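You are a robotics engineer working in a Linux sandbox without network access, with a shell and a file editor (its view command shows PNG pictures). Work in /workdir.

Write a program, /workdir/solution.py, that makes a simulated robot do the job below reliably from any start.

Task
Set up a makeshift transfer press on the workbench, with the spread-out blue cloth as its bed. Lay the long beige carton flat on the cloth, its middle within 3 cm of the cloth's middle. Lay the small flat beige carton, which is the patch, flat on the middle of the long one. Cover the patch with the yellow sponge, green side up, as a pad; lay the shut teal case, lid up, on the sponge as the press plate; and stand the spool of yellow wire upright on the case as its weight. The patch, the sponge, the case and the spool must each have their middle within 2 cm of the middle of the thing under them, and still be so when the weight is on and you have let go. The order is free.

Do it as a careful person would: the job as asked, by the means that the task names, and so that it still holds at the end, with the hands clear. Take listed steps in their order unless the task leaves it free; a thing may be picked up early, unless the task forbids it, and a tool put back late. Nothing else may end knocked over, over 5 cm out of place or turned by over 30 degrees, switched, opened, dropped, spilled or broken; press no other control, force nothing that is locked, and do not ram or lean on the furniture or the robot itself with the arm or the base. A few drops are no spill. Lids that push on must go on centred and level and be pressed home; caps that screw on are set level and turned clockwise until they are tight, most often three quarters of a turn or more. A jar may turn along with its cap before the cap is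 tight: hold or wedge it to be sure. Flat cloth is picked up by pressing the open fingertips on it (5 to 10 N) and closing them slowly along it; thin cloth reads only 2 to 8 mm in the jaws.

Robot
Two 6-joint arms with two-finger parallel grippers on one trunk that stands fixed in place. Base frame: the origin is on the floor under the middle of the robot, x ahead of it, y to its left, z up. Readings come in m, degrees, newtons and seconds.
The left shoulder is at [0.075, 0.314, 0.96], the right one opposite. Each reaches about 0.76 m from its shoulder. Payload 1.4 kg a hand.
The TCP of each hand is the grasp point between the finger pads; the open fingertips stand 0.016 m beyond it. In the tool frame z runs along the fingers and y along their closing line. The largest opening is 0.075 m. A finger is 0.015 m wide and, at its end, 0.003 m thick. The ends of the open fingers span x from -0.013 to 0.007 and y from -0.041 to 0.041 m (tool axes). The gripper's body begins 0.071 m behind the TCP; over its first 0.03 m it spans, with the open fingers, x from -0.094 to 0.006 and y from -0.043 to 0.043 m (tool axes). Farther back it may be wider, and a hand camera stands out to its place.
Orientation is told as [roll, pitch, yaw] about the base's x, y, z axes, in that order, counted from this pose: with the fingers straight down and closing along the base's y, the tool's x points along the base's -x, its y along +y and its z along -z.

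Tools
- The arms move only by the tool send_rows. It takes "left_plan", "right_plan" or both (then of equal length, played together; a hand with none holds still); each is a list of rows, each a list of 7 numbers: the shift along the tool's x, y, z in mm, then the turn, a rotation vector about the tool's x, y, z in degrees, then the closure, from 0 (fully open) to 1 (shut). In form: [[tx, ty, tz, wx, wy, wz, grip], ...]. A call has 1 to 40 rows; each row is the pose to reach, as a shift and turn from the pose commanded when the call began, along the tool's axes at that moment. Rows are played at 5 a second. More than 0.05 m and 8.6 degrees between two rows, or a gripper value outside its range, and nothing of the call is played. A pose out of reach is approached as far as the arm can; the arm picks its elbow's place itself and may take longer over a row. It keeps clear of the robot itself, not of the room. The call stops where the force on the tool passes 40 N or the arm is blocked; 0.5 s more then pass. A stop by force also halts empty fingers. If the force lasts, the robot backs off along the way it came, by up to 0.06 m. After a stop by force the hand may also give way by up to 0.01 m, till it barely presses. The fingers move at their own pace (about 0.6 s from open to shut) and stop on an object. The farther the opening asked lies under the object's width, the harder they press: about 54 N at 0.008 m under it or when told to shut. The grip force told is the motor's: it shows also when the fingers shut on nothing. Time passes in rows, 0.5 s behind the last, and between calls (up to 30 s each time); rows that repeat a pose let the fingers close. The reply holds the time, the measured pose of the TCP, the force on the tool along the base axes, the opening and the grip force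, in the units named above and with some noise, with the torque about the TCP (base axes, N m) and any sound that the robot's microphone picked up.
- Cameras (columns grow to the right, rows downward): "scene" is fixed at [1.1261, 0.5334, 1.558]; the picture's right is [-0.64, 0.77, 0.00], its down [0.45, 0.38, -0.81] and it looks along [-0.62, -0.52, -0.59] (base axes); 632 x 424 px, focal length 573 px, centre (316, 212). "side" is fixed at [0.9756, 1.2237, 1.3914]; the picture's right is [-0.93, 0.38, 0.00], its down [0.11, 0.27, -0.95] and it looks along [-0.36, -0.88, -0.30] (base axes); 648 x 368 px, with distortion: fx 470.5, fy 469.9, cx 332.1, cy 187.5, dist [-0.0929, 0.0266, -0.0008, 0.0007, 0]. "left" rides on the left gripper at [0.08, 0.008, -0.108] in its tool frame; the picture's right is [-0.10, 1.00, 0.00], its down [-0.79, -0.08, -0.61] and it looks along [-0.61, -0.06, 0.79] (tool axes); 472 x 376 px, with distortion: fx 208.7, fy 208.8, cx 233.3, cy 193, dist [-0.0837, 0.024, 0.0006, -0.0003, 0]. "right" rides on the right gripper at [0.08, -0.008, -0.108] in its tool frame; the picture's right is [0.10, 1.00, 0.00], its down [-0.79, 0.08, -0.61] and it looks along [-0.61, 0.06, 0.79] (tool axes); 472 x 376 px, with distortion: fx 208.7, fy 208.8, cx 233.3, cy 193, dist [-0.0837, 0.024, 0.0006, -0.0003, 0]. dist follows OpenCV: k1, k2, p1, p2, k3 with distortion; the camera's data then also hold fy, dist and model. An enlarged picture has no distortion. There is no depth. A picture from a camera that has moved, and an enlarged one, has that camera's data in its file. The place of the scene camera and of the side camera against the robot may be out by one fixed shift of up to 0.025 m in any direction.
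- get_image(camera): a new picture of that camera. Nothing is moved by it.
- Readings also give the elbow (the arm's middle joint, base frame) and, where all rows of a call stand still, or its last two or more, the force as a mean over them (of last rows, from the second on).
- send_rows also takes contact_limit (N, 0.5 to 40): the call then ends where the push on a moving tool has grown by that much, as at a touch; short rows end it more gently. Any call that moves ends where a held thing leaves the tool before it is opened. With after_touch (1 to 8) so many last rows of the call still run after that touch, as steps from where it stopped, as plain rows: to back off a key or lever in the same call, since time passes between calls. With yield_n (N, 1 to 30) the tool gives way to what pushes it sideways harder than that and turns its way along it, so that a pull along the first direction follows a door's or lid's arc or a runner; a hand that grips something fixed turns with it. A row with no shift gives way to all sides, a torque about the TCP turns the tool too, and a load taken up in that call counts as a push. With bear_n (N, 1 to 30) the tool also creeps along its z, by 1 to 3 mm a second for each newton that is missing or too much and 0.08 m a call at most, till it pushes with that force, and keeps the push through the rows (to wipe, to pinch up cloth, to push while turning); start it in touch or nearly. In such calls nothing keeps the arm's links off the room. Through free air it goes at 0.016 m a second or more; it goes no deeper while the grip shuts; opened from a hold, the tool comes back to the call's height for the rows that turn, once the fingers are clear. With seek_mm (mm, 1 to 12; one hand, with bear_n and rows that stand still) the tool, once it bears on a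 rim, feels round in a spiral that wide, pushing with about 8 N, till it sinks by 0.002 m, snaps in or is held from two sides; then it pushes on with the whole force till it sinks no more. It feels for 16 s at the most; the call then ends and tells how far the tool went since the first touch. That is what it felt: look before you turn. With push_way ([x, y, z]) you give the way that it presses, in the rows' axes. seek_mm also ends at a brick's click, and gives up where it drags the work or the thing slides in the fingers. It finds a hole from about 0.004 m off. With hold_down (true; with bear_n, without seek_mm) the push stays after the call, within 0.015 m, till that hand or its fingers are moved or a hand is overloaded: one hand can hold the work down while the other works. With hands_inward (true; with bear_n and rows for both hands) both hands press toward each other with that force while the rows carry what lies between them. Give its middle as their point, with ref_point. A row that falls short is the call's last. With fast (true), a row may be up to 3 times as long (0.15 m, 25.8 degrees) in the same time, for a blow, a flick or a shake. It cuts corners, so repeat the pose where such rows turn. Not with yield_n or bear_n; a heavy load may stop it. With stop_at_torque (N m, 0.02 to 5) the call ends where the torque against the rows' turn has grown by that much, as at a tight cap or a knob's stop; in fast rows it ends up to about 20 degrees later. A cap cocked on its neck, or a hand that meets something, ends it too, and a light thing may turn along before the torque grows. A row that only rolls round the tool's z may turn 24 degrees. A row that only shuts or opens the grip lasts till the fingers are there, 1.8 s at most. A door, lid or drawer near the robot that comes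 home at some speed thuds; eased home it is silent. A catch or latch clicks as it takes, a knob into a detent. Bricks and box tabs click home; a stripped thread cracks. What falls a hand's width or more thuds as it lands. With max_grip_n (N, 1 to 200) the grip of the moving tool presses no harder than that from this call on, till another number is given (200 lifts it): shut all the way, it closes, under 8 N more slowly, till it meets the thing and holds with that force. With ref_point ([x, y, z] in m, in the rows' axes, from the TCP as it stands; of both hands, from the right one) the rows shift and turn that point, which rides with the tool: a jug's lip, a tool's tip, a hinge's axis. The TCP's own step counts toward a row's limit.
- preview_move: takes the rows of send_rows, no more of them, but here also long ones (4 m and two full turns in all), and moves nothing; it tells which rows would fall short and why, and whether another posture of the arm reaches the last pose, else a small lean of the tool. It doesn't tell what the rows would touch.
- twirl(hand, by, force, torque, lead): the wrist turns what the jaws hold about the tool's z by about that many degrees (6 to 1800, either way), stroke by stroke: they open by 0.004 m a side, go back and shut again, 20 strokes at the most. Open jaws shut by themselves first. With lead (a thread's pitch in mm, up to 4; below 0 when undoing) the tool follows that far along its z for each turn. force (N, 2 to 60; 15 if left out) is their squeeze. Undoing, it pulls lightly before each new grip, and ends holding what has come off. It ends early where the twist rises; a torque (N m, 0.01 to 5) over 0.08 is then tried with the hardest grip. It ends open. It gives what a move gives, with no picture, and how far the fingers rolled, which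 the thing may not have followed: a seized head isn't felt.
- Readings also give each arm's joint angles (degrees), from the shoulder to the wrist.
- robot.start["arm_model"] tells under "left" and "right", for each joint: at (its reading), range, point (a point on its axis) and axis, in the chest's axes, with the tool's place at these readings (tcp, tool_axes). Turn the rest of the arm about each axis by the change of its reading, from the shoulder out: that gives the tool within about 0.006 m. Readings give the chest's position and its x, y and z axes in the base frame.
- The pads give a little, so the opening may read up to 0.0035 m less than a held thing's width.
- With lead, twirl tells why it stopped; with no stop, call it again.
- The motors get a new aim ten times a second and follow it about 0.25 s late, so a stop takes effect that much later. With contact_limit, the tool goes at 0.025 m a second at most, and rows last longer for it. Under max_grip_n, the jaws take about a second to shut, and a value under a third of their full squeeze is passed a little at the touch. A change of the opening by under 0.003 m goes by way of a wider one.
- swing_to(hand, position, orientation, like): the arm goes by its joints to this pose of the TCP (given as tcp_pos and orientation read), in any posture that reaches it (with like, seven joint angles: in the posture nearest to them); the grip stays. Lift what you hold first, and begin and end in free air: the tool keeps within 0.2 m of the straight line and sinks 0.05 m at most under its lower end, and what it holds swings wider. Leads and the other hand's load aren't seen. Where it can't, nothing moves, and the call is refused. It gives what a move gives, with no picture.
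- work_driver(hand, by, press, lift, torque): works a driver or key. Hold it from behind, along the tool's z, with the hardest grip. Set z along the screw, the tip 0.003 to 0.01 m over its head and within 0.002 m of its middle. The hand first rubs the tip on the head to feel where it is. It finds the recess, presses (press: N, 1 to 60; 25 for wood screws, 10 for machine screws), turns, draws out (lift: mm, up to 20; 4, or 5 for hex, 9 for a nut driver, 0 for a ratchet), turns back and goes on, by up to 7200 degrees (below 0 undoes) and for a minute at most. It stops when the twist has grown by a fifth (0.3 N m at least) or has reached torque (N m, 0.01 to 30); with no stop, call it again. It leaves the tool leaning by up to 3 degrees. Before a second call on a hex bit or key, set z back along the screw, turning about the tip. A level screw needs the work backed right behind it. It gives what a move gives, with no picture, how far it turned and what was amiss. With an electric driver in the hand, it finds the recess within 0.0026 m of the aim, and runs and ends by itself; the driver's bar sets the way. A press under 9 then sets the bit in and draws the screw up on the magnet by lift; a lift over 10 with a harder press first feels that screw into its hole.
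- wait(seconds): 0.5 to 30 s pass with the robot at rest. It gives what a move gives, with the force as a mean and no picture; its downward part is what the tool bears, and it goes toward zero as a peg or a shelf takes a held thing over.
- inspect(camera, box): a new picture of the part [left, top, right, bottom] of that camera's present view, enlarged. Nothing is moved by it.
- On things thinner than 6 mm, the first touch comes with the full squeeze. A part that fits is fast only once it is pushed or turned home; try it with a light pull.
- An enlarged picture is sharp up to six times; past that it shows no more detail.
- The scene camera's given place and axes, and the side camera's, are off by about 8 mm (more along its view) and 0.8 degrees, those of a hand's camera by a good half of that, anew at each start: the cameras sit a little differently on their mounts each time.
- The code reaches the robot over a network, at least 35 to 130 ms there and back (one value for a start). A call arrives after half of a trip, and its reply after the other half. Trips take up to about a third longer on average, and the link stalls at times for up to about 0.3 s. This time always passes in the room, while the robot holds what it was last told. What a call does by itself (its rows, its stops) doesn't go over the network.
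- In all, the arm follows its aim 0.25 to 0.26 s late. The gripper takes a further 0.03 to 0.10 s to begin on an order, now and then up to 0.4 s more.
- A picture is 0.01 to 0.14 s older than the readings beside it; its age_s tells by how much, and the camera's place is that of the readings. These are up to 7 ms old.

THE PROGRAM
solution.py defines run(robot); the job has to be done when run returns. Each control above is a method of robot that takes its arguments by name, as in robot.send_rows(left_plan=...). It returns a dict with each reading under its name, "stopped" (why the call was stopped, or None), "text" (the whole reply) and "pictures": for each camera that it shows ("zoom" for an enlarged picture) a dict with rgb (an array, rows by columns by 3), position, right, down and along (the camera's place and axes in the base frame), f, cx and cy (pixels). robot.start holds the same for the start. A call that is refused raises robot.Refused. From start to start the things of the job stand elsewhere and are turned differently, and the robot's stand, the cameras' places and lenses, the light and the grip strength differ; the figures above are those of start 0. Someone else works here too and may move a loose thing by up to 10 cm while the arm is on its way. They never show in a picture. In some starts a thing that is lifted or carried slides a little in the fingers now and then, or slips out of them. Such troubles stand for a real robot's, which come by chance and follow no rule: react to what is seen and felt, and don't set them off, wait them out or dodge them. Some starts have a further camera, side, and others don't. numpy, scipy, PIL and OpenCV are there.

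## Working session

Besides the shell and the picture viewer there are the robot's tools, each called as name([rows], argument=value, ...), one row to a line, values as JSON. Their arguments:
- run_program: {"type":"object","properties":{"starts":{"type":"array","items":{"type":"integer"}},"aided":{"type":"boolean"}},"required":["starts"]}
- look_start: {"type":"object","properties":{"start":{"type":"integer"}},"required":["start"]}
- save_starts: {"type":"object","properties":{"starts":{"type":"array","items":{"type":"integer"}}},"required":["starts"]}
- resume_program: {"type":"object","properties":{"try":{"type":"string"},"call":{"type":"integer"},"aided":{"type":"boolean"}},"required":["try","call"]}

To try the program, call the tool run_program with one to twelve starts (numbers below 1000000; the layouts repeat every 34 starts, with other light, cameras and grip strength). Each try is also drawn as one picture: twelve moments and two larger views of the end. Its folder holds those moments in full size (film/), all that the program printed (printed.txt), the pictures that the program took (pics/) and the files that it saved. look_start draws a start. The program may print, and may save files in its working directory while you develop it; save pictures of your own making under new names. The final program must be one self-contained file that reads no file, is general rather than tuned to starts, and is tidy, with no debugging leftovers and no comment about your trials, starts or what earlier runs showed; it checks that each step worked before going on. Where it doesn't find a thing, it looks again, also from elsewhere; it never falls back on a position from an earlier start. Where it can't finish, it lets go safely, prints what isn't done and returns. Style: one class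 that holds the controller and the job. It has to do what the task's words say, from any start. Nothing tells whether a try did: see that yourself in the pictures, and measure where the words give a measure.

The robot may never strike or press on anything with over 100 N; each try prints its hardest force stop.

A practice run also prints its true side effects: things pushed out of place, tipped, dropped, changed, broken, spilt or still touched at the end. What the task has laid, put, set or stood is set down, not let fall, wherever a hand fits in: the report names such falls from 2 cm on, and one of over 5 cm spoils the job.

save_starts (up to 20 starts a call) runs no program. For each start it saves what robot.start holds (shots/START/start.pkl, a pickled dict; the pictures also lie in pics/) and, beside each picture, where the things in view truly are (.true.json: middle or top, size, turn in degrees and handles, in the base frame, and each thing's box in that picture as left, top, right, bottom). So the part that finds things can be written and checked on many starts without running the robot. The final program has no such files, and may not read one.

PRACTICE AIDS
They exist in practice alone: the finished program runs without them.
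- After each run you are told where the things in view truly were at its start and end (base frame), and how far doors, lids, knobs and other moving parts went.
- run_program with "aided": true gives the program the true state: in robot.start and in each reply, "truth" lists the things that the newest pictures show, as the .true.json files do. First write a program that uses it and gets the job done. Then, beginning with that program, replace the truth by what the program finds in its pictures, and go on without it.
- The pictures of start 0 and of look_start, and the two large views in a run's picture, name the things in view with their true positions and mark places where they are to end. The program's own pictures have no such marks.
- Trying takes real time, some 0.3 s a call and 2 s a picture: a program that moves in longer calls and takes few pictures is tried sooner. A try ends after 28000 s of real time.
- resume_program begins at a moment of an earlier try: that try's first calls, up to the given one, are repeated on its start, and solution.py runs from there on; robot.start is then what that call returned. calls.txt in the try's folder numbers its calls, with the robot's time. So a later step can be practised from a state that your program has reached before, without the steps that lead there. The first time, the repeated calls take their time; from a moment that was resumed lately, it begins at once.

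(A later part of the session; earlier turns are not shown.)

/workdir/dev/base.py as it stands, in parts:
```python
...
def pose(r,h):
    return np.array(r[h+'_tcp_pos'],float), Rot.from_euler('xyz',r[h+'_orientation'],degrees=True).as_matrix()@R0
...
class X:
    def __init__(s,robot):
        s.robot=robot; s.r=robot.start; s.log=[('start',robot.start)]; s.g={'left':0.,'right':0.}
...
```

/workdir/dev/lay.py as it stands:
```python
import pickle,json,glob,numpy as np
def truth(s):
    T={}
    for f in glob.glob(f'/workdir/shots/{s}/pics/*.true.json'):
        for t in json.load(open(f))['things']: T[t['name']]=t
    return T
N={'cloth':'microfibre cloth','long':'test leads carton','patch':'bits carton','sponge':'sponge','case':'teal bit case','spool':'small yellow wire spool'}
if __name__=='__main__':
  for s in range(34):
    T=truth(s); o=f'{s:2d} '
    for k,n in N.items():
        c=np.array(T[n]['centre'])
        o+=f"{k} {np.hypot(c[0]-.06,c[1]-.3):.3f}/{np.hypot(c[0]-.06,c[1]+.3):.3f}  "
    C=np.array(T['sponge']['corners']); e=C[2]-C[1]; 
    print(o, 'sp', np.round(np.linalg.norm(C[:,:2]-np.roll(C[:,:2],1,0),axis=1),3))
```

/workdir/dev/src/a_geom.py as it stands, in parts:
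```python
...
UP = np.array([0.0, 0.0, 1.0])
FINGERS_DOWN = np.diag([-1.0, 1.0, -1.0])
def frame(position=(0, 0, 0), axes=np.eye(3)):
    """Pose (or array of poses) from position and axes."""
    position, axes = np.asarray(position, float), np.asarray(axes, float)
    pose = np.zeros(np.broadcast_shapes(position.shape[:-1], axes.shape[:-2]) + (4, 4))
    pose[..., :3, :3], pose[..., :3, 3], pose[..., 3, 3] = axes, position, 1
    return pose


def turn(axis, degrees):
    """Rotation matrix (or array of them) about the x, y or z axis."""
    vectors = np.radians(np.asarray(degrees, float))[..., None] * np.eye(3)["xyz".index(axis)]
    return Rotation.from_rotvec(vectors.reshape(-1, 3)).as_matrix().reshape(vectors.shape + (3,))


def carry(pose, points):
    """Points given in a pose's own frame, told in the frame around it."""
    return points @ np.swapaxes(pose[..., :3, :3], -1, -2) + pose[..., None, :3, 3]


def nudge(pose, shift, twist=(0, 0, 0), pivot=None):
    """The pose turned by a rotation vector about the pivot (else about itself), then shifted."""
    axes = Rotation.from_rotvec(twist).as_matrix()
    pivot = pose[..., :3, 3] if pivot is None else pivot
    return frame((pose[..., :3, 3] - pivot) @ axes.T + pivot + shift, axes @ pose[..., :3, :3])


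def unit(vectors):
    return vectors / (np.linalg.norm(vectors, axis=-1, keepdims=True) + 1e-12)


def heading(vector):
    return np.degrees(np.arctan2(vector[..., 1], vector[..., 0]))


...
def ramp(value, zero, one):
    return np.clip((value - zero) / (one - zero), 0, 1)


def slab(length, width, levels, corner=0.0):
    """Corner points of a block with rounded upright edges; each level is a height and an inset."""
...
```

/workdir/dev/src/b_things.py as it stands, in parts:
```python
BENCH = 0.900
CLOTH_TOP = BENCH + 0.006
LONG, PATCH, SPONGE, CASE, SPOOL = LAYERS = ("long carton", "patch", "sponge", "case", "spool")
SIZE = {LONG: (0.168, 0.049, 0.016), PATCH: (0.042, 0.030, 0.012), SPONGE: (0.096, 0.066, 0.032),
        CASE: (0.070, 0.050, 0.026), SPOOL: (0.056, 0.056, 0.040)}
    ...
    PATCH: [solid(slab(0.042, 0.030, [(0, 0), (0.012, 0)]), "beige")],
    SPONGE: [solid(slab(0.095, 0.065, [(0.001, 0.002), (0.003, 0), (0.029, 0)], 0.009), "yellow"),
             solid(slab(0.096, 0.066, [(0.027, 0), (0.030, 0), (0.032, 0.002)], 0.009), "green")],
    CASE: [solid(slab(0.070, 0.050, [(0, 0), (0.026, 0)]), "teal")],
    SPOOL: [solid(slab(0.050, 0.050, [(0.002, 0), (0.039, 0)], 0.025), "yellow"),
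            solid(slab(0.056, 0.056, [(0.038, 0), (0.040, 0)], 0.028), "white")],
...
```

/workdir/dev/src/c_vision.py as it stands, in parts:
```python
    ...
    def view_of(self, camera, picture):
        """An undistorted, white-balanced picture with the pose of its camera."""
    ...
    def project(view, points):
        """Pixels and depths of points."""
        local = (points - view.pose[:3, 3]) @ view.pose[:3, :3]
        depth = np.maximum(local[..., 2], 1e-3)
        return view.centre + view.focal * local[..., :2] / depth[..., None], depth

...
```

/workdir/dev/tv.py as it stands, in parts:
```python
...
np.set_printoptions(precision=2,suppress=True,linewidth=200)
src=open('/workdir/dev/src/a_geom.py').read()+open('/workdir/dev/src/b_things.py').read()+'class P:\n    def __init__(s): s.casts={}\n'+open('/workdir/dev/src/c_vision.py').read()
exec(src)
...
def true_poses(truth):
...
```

```bash
cd /workdir/dev; python - <<'E'
s=open('src/b_things.py').read()
s=s.replace('''slab(0.095, 0.065, [(0.001, 0.002), (0.003, 0), (0.029, 0)], 0.009)''','''slab(0.0958, 0.0654, [(0, 0.0023), (0.0023, 0), (0.029, 0)], 0.009)''')
s=s.replace('''slab(0.096, 0.066, [(0.027, 0), (0.030, 0), (0.032, 0.002)], 0.009)''','''slab(0.096, 0.0656, [(0.0258, 0), (0.030, 0), (0.032, 0.002)], 0.009)''')
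s=s.replace('''slab(0.050, 0.050, [(0.002, 0), (0.039, 0)], 0.025)''','''slab(0.051, 0.051, [(0.003, 0), (0.039, 0)], 0.0255)''')
s+='''# How each thing is taken: places along it, sides (0: across its width, 90: across its length), how far
# the jaws may be askew (degrees), heights of the fingertips over its underside, and the squeeze (N).
GRASPS = {
    LONG: ((0, -0.015, -0.03, -0.045, -0.058, -0.066, -0.072), (0,), (0, 5, 10), (0.003, 0.007), 30),
    PATCH: ((0, -0.006), (0, 90), (0, 8, 16, 24), (0.0025,), 15),
    SPONGE: ((0, -0.01, -0.02, -0.03), (0,), (0, 4, 8), (0.008, 0.014), 6),
    CASE: ((0, -0.008, -0.016), (0,), (0, 5, 10), (0.004,), 20),
    SPOOL: ((0, -0.005, -0.010), range(0, 180, 10), (0,), (0.016, 0.022, 0.028), 20),
}

HANDS = ("left", "right")
ARM_BASE = {"left": np.array([0.06, 0.3, 0.96]), "right": np.array([0.06, -0.3, 0.96])}
SHOULDER, UPPER_ARM, FOREARM, FOREARM_BEND, WRIST_LINK = 0.02, 0.264, 0.2523, 13.8, 0.074
WRIST = np.array([-0.044, 0, -0.1664])
FULL_STRETCH = 0.5155
JOINT_PLAY = np.array([0.2, 0.7, 0.65, 0.5, 1.1, 0.35])  # degrees by which friction keeps each joint behind
OPENING = 0.075
PAD = np.array([0.001, 0, 0.009])  # the part of the fingers that holds a flat thing
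# Balls (x, y, z, radius) that fill the open fingers, and the rest of the hand with its camera.
FINGER_BALLS = np.array([(x, side * y, z, radius) for side in (-1, 1) for x, y, z, radius in
                         [(0.001, 0.039, 0.011, 0.005), (-0.004, 0.041, -0.004, 0.007), (-0.015, 0.045, -0.03, 0.011)]])
HAND_BALLS = np.array([(-0.004, -0.035, -0.081, 0.011), (-0.004, 0, -0.081, 0.011), (-0.004, 0.035, -0.081, 0.011),
                       (-0.084, -0.035, -0.081, 0.011), (-0.084, 0.035, -0.081, 0.011), (-0.044, 0, -0.12, 0.036),
                       (*WRIST, 0.045), (0.02, 0, -0.125, 0.008), (0.05, 0, -0.12, 0.008),
                       (0.084, -0.008, -0.115, 0.015), (0.084, 0.008, -0.115, 0.015)])

'''
open('src/b_things.py','w').write(s)
E
cat > src/d_plan.py <<'E'
    # ------------------------------------------------------------------ reach and room

    @staticmethod
    def joints_for(hand, poses):
        """Joint angles (degrees) that give tool poses as read, and the distance from shoulder to wrist link."""
        fingers, across = poses[..., :3, 2], poses[..., :3, 0]
        wrist = poses[..., :3, :3] @ WRIST + poses[..., :3, 3] - ARM_BASE[hand]
        outward = unit(wrist * [1, 1, 0])
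        pitch = np.arctan2(np.sum(fingers * outward, -1), fingers[..., 2]) % (2 * np.pi)
        out = np.sum(wrist * outward, -1) - SHOULDER - WRIST_LINK * np.sin(pitch)
        up = wrist[..., 2] - WRIST_LINK * np.cos(pitch)
        stretch = np.hypot(out, up)
        bend = np.arccos(np.clip((stretch ** 2 - UPPER_ARM ** 2 - FOREARM ** 2) / (2 * UPPER_ARM * FOREARM), -1, 1))
        lean = np.arctan2(out, up) - np.arctan2(FOREARM * np.sin(bend), UPPER_ARM + FOREARM * np.cos(bend))
        elbow = bend + np.radians(FOREARM_BEND)
        swing = np.arcsin(np.sum(fingers * np.cross(UP, outward), -1))
        unrolled = np.cos(pitch)[..., None] * outward - np.sin(pitch)[..., None] * UP
        roll = np.arctan2(np.sum(across * np.cross(fingers, unrolled), -1), np.sum(across * unrolled, -1))
        angles = np.stack([np.radians(heading(wrist)), lean, elbow, pitch - lean - elbow, swing, roll], -1)
        return np.degrees(angles), stretch

    @staticmethod
    def pose_for(hand, joints):
        """The tool pose that these joint angles give."""
        azimuth, lean, elbow, flex, swing, roll = joints
        links = [(90, SHOULDER), (lean, UPPER_ARM), (lean + elbow - FOREARM_BEND, FOREARM),
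                 (lean + elbow + flex, WRIST_LINK)]
        wrist = ARM_BASE[hand] + turn("z", azimuth) @ sum(turn("y", angle) @ UP * length for angle, length in links)
        axes = turn("z", azimuth) @ turn("y", lean + elbow + flex) @ turn("x", -swing) @ turn("z", roll)
        return frame(wrist - axes @ WRIST, axes)

    def as_read(self, hand, poses):
        """What the readings will be when the tool truly has these poses."""
        shift, twist = self.errors[hand]
        return nudge(poses, -shift, -twist)

    def slack(self, hand, poses):
        """How far (m) true tool poses lie inside the arm's reach; the wrist's limits count as reach."""
        joints, stretch = self.joints_for(hand, self.as_read(hand, poses))
        wrist_room = np.min([86, 86, 116] - abs(joints[..., 3:]), -1)
        return np.minimum(np.minimum(FULL_STRETCH - stretch, stretch - 0.18), 0.002 * wrist_room)

    @staticmethod
    def distance(poses, balls, name, place):
        """Least distance between a thing and balls that ride on the poses."""
        length, width, height = SIZE[name]
        corner = width / 2 if name == SPOOL else 0
        local = carry(np.linalg.inv(place) @ poses, balls[:, :3])
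        flat = abs(local[..., :2]) - [length / 2 - corner, width / 2 - corner]
        beside = np.maximum(np.linalg.norm(np.maximum(flat, 0), axis=-1) - corner, 0)
        return np.min(np.hypot(beside, np.maximum(local[..., 2] - height, 0)) - balls[:, 3], -1)

    def room(self, hand, poses, floor, others):
        """For tool poses at a thing lying at height `floor`: cost of their tightness (infinite where they
        cannot be had), and per other thing whether it is in the way."""
        slack = self.slack(hand, poses)
        lowest = np.min(carry(poses, HAND_BALLS[:, :3])[..., 2] - HAND_BALLS[:, 3], -1) - CLOTH_TOP
        cost = 2 * ramp(slack, 0.025, 0) ** 2 + 2 * ramp(lowest, 0.018, -0.005) ** 2
        cost[(slack < 0) | (lowest < -0.005)] = np.inf
        blocked = {}
        for name, place in others.items():
            gap = self.distance(poses, HAND_BALLS, name, place)
            if place[2, 3] + SIZE[name][2] > floor + 0.005:
                gap = np.minimum(gap, self.distance(poses, FINGER_BALLS, name, place) + 0.003)
            cost += 2 * ramp(gap, 0.025, 0.005) ** 2
            blocked[name] = gap < 0.006
        return cost, blocked

    def grasps(self, name, place):
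        """Ways to take a thing: the tool's poses in the thing's frame, and what speaks against each."""
        spots, sides, skews, heights, _ = GRASPS[name]
        skews = sorted({sign * skew for skew in skews for sign in (-1, 1)})
        spot, side, end, skew, height, tilt = np.array(list(product(
            spots, sides, (0, 180), skews, heights, (0, 10, 20, 26, 32, 38, 42, 46, 49, 52, 55, 57, 59, 61, 63)))).T
        axes = turn("z", side + end + skew) @ turn("y", -tilt) @ FINGERS_DOWN
        position = turn("z", side + end)[:, :, 0] * spot[:, None] - axes @ PAD
        on_cloth = 0.0015 * (place[2, 3] > BENCH + 0.003)
        position[:, 2] = height + on_cloth + 0.016 * np.cos(np.radians(tilt)) + 0.007 * np.sin(np.radians(tilt))
        cost = (((tilt - 34) / 25) ** 2 + (skew / max(skews[-1], 1)) ** 2 + 150 * (height - heights[0])
                + 2 * (spot / min(spots)) ** 2 + 0.2 * (side * (name == PATCH) > 0))
        return frame(position, axes), cost

    def settings(self, hand, held, goal, others):
        """For each way of holding a thing (its poses in the tool's frame): the best tool pose for setting it
        down level at the goal, and its cost."""
        level = np.linalg.inv(held)[:, None]
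        veer = np.array([0, -10, 10, -20, 20, -32, 32, -45, 45])
        facing = heading(np.cross(level[..., :3, 1], UP))
        poses = frame(goal, turn("z", heading(goal - ARM_BASE[hand]) + veer - facing)) @ level
        cost, blocked = self.room(hand, poses, goal[2], others)
        cost += (veer / 40) ** 2 + np.where(sum(blocked.values()), np.inf, 0)
        best, rows = cost.argmin(1), np.arange(len(held))
        return poses[rows, best], cost[rows, best]

    def plan(self, name, goal, places, hands=HANDS):
        """The best way to take a thing for the goal: hand, tool pose, the things in the way, and whether
        the same grasp also serves to set it down there.  None if no hand reaches it."""
        others = {other: place for other, place in places.items() if other != name}
        local, base_cost = self.grasps(name, places[name])
        best = None
        for hand in hands:
            reached = np.flatnonzero(self.slack(hand, places[name] @ local) > 0)
            poses = places[name] @ local[reached]
            cost, blocked = self.room(hand, poses, places[name][2, 3], others)
            cost += base_cost[reached] + (self.joints_for(hand, poses)[0][:, 5] / 60) ** 2 + 4 * sum(blocked.values())
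            short = [k for k in np.argsort(cost)[:200] if np.isfinite(cost[k])]
            if short:
                onward = self.settings(hand, np.linalg.inv(local[reached[short]]), goal, others)[1]
                total = cost[short] + np.minimum(onward, 7)
                k = short[total.argmin()]
                if best is None or total.min() < best.cost:
                    best = SimpleNamespace(hand=hand, pose=poses[k], cost=total.min(), onward=onward[total.argmin()],
                                           direct=onward[total.argmin()] < 7,
                                           blockers=[other for other in blocked if blocked[other][k]])
        return best

E
cat > tp.py <<'E'
import pickle,sys,glob,time,numpy as np
np.set_printoptions(precision=2,suppress=True,linewidth=200)
from lay import truth
src=''.join(open(f'/workdir/dev/src/{n}.py').read() for n in('a_geom','b_things'))+'class P:\n    def __init__(s): s.errors={h:(np.zeros(3),np.zeros(3)) for h in HANDS}\n'+open('/workdir/dev/src/d_plan.py').read()
exec(src)
from tv import true_poses
p=P()
q=np.array([20,30,80,40,25,-33.]); print(p.joints_for('left',p.pose_for('left',q)))
for s in range(34):
    T=truth(s); B=true_poses(T.values()); mid=np.array(T['microfibre cloth']['centre']); o=f'{s:2d} '; z=CLOTH_TOP; t=time.time()
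    for n in LAYERS:
        goal=np.array([mid[0],mid[1],z]); b=p.plan(n,goal,B)
        if b is None: o+=f'{n[:4]} {"NONE":30s}'
        else:
            L=np.linalg.inv(B[n])@b.pose; tilt=np.degrees(np.arccos(-b.pose[2,2])); off=np.linalg.norm((L@[*PAD,1])[:2])
            o+=f'{n[:4]} '+f'{b.hand[0]} t{tilt:.0f} o{off*1000:.0f} c{b.cost:.1f} s{p.slack(b.hand,b.pose)*1000:.0f}{"" if b.direct else " HO"} {"".join(x[0].upper() for x in b.blockers)}'.ljust(30)
        B[n]=frame(goal,turn('z',heading(goal-ARM_BASE[b.hand if b else 'right']))); z+=SIZE[n][2]
    print(o,f'{time.time()-t:.1f}')
E
python tp.py
```

```text
(array([ 20.,  30.,  80.,  40.,  25., -33.]), np.float64(0.4325613650405028))
 0 long l t32 o0 c0.4 s76             patc l t32 o0 c0.2 s108            spon NONE                          case r t38 o0 c0.1 s110            spoo r t46 o0 c0.2 s26              0.3
 1 long l t49 o72 c3.4 s13            patc l t32 o0 c0.4 s54             spon r t32 o0 c0.1 s109            case l t38 o0 c0.1 s128            spoo r t55 o0 c1.2 s22              0.3
 2 long l t42 o72 c4.3 s15            patc r t42 o0 c0.4 s29             spon r t32 o0 c0.3 s103            case r t32 o0 c0.5 s28             spoo r t52 o0 c0.6 s22              0.3
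 3 long l t46 o30 c0.7 s21            patc l t32 o0 c0.1 s85             spon r t32 o0 c0.0 s115            case l t38 o0 c0.2 s128            spoo r t49 o0 c0.4 s20              0.3
 4 long l t38 o0 c0.5 s34             patc l t42 o0 c0.5 s129            spon r t49 o10 c1.7 s13            case r t32 o0 c0.0 s106            spoo NONE                           0.2
 5 long NONE                          patc l t46 o0 c0.5 s38             spon r t38 o0 c0.0 s109            case l t49 o0 c1.1 s125            spoo r t57 o0 c2.5 s10              0.2
 6 long l t49 o0 c1.9 s9              patc l t52 o0 c2.7 s7              spon r t32 o0 c0.0 s71             case l t38 o0 c0.1 s125            spoo r t49 o0 c0.5 s20              0.3
 7 long l t42 o0 c0.2 s20             patc l t38 o0 c0.8 s131            spon r t32 o0 c0.0 s61             case l t46 o0 c0.3 s108            spoo r t38 o0 c0.0 s26              0.4
 8 long l t42 o15 c0.3 s24            patc l t32 o0 c0.0 s104            spon r t32 o0 c0.0 s113            case l t38 o0 c0.2 s128            spoo r t32 o0 c0.0 s67              0.4
 9 long r t46 o72 c4.0 s12            patc r t32 o0 c0.6 s65             spon r t42 o0 c0.5 s21             case r t32 o0 c0.1 s109            spoo r t63 o10 c8.1 s4              0.3
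10 long NONE                          patc l t46 o0 c0.4 s26             spon r t38 o0 c0.0 s128            case l t49 o0 c1.1 s121            spoo NONE                           0.2
11 long l t42 o15 c0.8 s19            patc l t32 o0 c0.2 s73             spon r t32 o0 c0.0 s116            case l t38 o0 c0.1 s127            spoo r t57 o0 c2.7 s9               0.3
12 long l t42 o15 c0.5 s17            patc l t32 o0 c0.2 s85             spon r t32 o0 c0.0 s107            case l t38 o0 c0.1 s128            spoo r t46 o0 c0.3 s23              0.3
13 long l t46 o0 c0.8 s15             patc l t46 o0 c0.7 s104            spon r t38 o0 c0.0 s129            case l t49 o0 c1.1 s136            spoo r t49 o0 c0.5 s18              0.2
14 long l t49 o66 c3.0 s14            patc l t32 o0 c0.3 s88             spon r t32 o0 c0.0 s103            case l t38 o0 c0.2 s128            spoo r t46 o0 c0.2 s33              0.1
15 long l t52 o72 c12.0 s1 P          patc l t42 o0 c0.3 s97             spon r t32 o0 c0.0 s113            case l t46 o0 c0.3 s139            spoo r t38 o0 c0.1 s21              0.1
16 long l t38 o15 c0.2 s25            patc l t32 o0 c0.2 s108            spon r t32 o0 c0.1 s107            case l t38 o0 c0.2 s115            spoo r t32 o0 c0.0 s111             0.2
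17 long l t46 o15 c1.0 s18            patc l t46 o0 c1.5 s131            spon r t38 o0 c0.0 s59             case l t49 o0 c1.1 s133            spoo r t55 o0 c1.9 s10              0.1
18 long NONE                          patc l t46 o0 c0.4 s57             spon r t32 o0 c0.1 s47             case r t46 o0 c0.7 s23             spoo r t52 o0 c0.8 s16              0.1
19 long l t42 o15 c0.3 s23            patc l t32 o0 c0.4 s113            spon r t32 o0 c0.0 s115            case l t38 o0 c0.3 s77             spoo r t32 o0 c0.0 s44              0.2
20 long l t42 o72 c4.1 s13            patc l t52 o0 c2.7 s11             spon r t38 o0 c0.0 s132            case l t49 o0 c1.1 s139            spoo r t55 o0 c2.0 s8               0.1
21 long l t32 o0 c0.3 s30             patc l t32 o0 c0.2 s118            spon r t52 o0 c1.8 s16             case r t38 o0 c0.1 s98             spoo NONE                           0.3
22 long NONE                          patc l t46 o0 c0.5 s66             spon r t42 o0 c0.2 s30             case l t49 o0 c0.8 s130            spoo r t52 o0 c0.6 s20              0.2
23 long l t38 o72 c2.5 s17            patc l t38 o0 c0.6 s99             spon r t32 o0 c0.0 s108            case l t46 o0 c0.3 s138            spoo r t38 o0 c0.0 s38              0.3
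24 long l t46 o30 c0.6 s27            patc l t32 o0 c0.0 s56             spon r t32 o0 c0.0 s41             case l t38 o0 c0.1 s127            spoo r t52 o0 c0.8 s16              0.3
25 long l t42 o0 c0.2 s26             patc l t32 o0 c0.2 s111            spon r t32 o0 c0.0 s114            case l t38 o0 c0.2 s121            spoo r t38 o0 c0.0 s38              0.4
26 long l t52 o72 c4.9 s11            patc r t49 o0 c2.7 s9              spon r t32 o0 c0.2 s109            case r t32 o0 c0.5 s36             spoo r t49 o0 c0.4 s31              0.2
27 long l t46 o30 c2.1 s15            patc l t42 o0 c0.4 s118            spon r t32 o0 c0.0 s112            case l t46 o0 c0.3 s137            spoo r t38 o0 c0.1 s21              0.2
28 long l t38 o58 c2.0 s14            patc l t38 o0 c0.6 s86             spon r t32 o0 c0.0 s73             case l t46 o0 c0.3 s139            spoo r t63 o10 c8.4 s2              0.1
29 long NONE                          patc l t52 o0 c2.0 s36             spon r t32 o0 c0.1 s107            case r t46 o0 c0.7 s28             spoo r t38 o0 c0.1 s43              0.1
30 long l t38 o0 c0.4 s52             patc r t38 o0 c0.4 s47             spon r t49 o0 c0.9 s24             case r t32 o0 c0.0 s88             spoo NONE                           0.2
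31 long l t46 o45 c2.0 s11            patc l t32 o0 c0.2 s99             spon r t32 o0 c0.0 s108            case l t38 o0 c0.2 s128            spoo r t52 o0 c1.0 s14              0.2
32 long l t42 o15 c0.3 s28            patc l t32 o0 c0.2 s82             spon r t32 o0 c0.0 s91             case l t38 o0 c0.2 s115            spoo r t49 o0 c0.4 s30              0.2
33 long l t42 o72 c4.1 s13            patc l t32 o0 c0.1 s52             spon r t32 o0 c0.0 s32             case l t38 o0 c0.1 s125            spoo r t57 o0 c2.7 s9               0.1
```

```bash
cd /workdir/dev; cat > t3.py <<'E'
# nominal fingertip apex in the tool frame, from the start pictures
from tv import *
R0=FINGERS_DOWN; out={('left',-1):[],('left',1):[],('right',-1):[],('right',1):[]}; ims=[]
for s in range(40):
    st=pickle.load(open(f'/workdir/shots/{s}/start.pkl','rb')); p=P()
    for h in ('left','right'):
        v=p.view_of(h,st['pictures'][h]); T=frame(st[h+'_tcp_pos'],Rotation.from_euler('xyz',st[h+'_orientation'],degrees=True).as_matrix()@R0)
        v.pose=np.linalg.inv(T)@v.pose
        if s<2: print(v.pose.round(4))
        got=[]
        for side in (-1,1):
            u=p.project(v,np.array([.004,side*.039,.016]))[0].astype(int); w=v.rgb[u[1]-22:u[1]+22,u[0]-22:u[0]+22].max(2)
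            w=cv2.resize(w,None,fx=4,fy=4,interpolation=cv2.INTER_CUBIC)
            bg=np.median(w[:16]); 
            if w[:16].min()<90: continue
            m=w<(bg+35)/2; n,lab=cv2.connectedComponents(m.astype(np.uint8)); k=np.bincount(lab[-1][lab[-1]>0]).argmax(); ys,xs=np.nonzero(lab==k); top=ys.min()
            px=np.array([xs[ys<top+6].mean(),top-.5]); px=(px+.5)/4-.5+u-22
            ray=v.pose[:3,:3]@[*((px-v.centre)/v.focal),1]; got.append((side,v.pose[:3,3]+ray*(.016-v.pose[2,3])/ray[2]))
        if len(got)==2:
            for side,X in got: out[h,side].append(X*1000)
for k,a in out.items(): a=np.array(a); print(k,len(a),a.mean(0),np.median(a,0),a.std(0))
E
python t3.py
```

```text
[[-0.1  -0.79 -0.61  0.08]
 [ 1.   -0.08 -0.06  0.01]
 [-0.   -0.61  0.79 -0.11]
 [ 0.    0.    0.    1.  ]]
[[ 0.1  -0.79 -0.61  0.08]
 [ 1.    0.08  0.06 -0.01]
 [-0.   -0.61  0.79 -0.11]
 [ 0.    0.    0.    1.  ]]
[[-0.1  -0.79 -0.61  0.08]
 [ 1.   -0.08 -0.06  0.01]
 [-0.   -0.61  0.79 -0.11]
 [ 0.    0.    0.    1.  ]]
[[ 0.1  -0.79 -0.61  0.08]
 [ 1.    0.08  0.06 -0.01]
 [-0.   -0.61  0.79 -0.11]
 [ 0.    0.    0.    1.  ]]
('left', -1) 8 [  6.11 -38.82  16.  ] [  5.61 -39.5   16.  ] [2.16 3.28 0.  ]
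('left', 1) 8 [ 5.95 42.06 16.  ] [ 5.7  41.39 16.  ] [2.18 2.89 0.  ]
('right', -1) 0 nan nan nan
('right', 1) 0 nan nan nan/workdir/dev/t3.py:21: RuntimeWarning: Mean of empty slice.
  for k,a in out.items(): a=np.array(a); print(k,len(a),a.mean(0),np.median(a,0),a.std(0))
numpy/_core/_methods.py:144: RuntimeWarning: invalid value encountered in scalar divide
  ret = ret.dtype.type(ret / rcount)
numpy/_core/fromnumeric.py:3860: RuntimeWarning: Mean of empty slice.
  return _methods._mean(a, axis=axis, dtype=dtype,
numpy/_core/_methods.py:222: RuntimeWarning: Degrees of freedom <= 0 for slice
  ret = _var(a, axis=axis, dtype=dtype, out=out, ddof=ddof,
numpy/_core/_methods.py:180: RuntimeWarning: invalid value encountered in divide
  arrmean = um.true_divide(arrmean, div, out=arrmean,
numpy/_core/_methods.py:214: RuntimeWarning: invalid value encountered in scalar divide
  ret = ret.dtype.type(ret / rcount)
```

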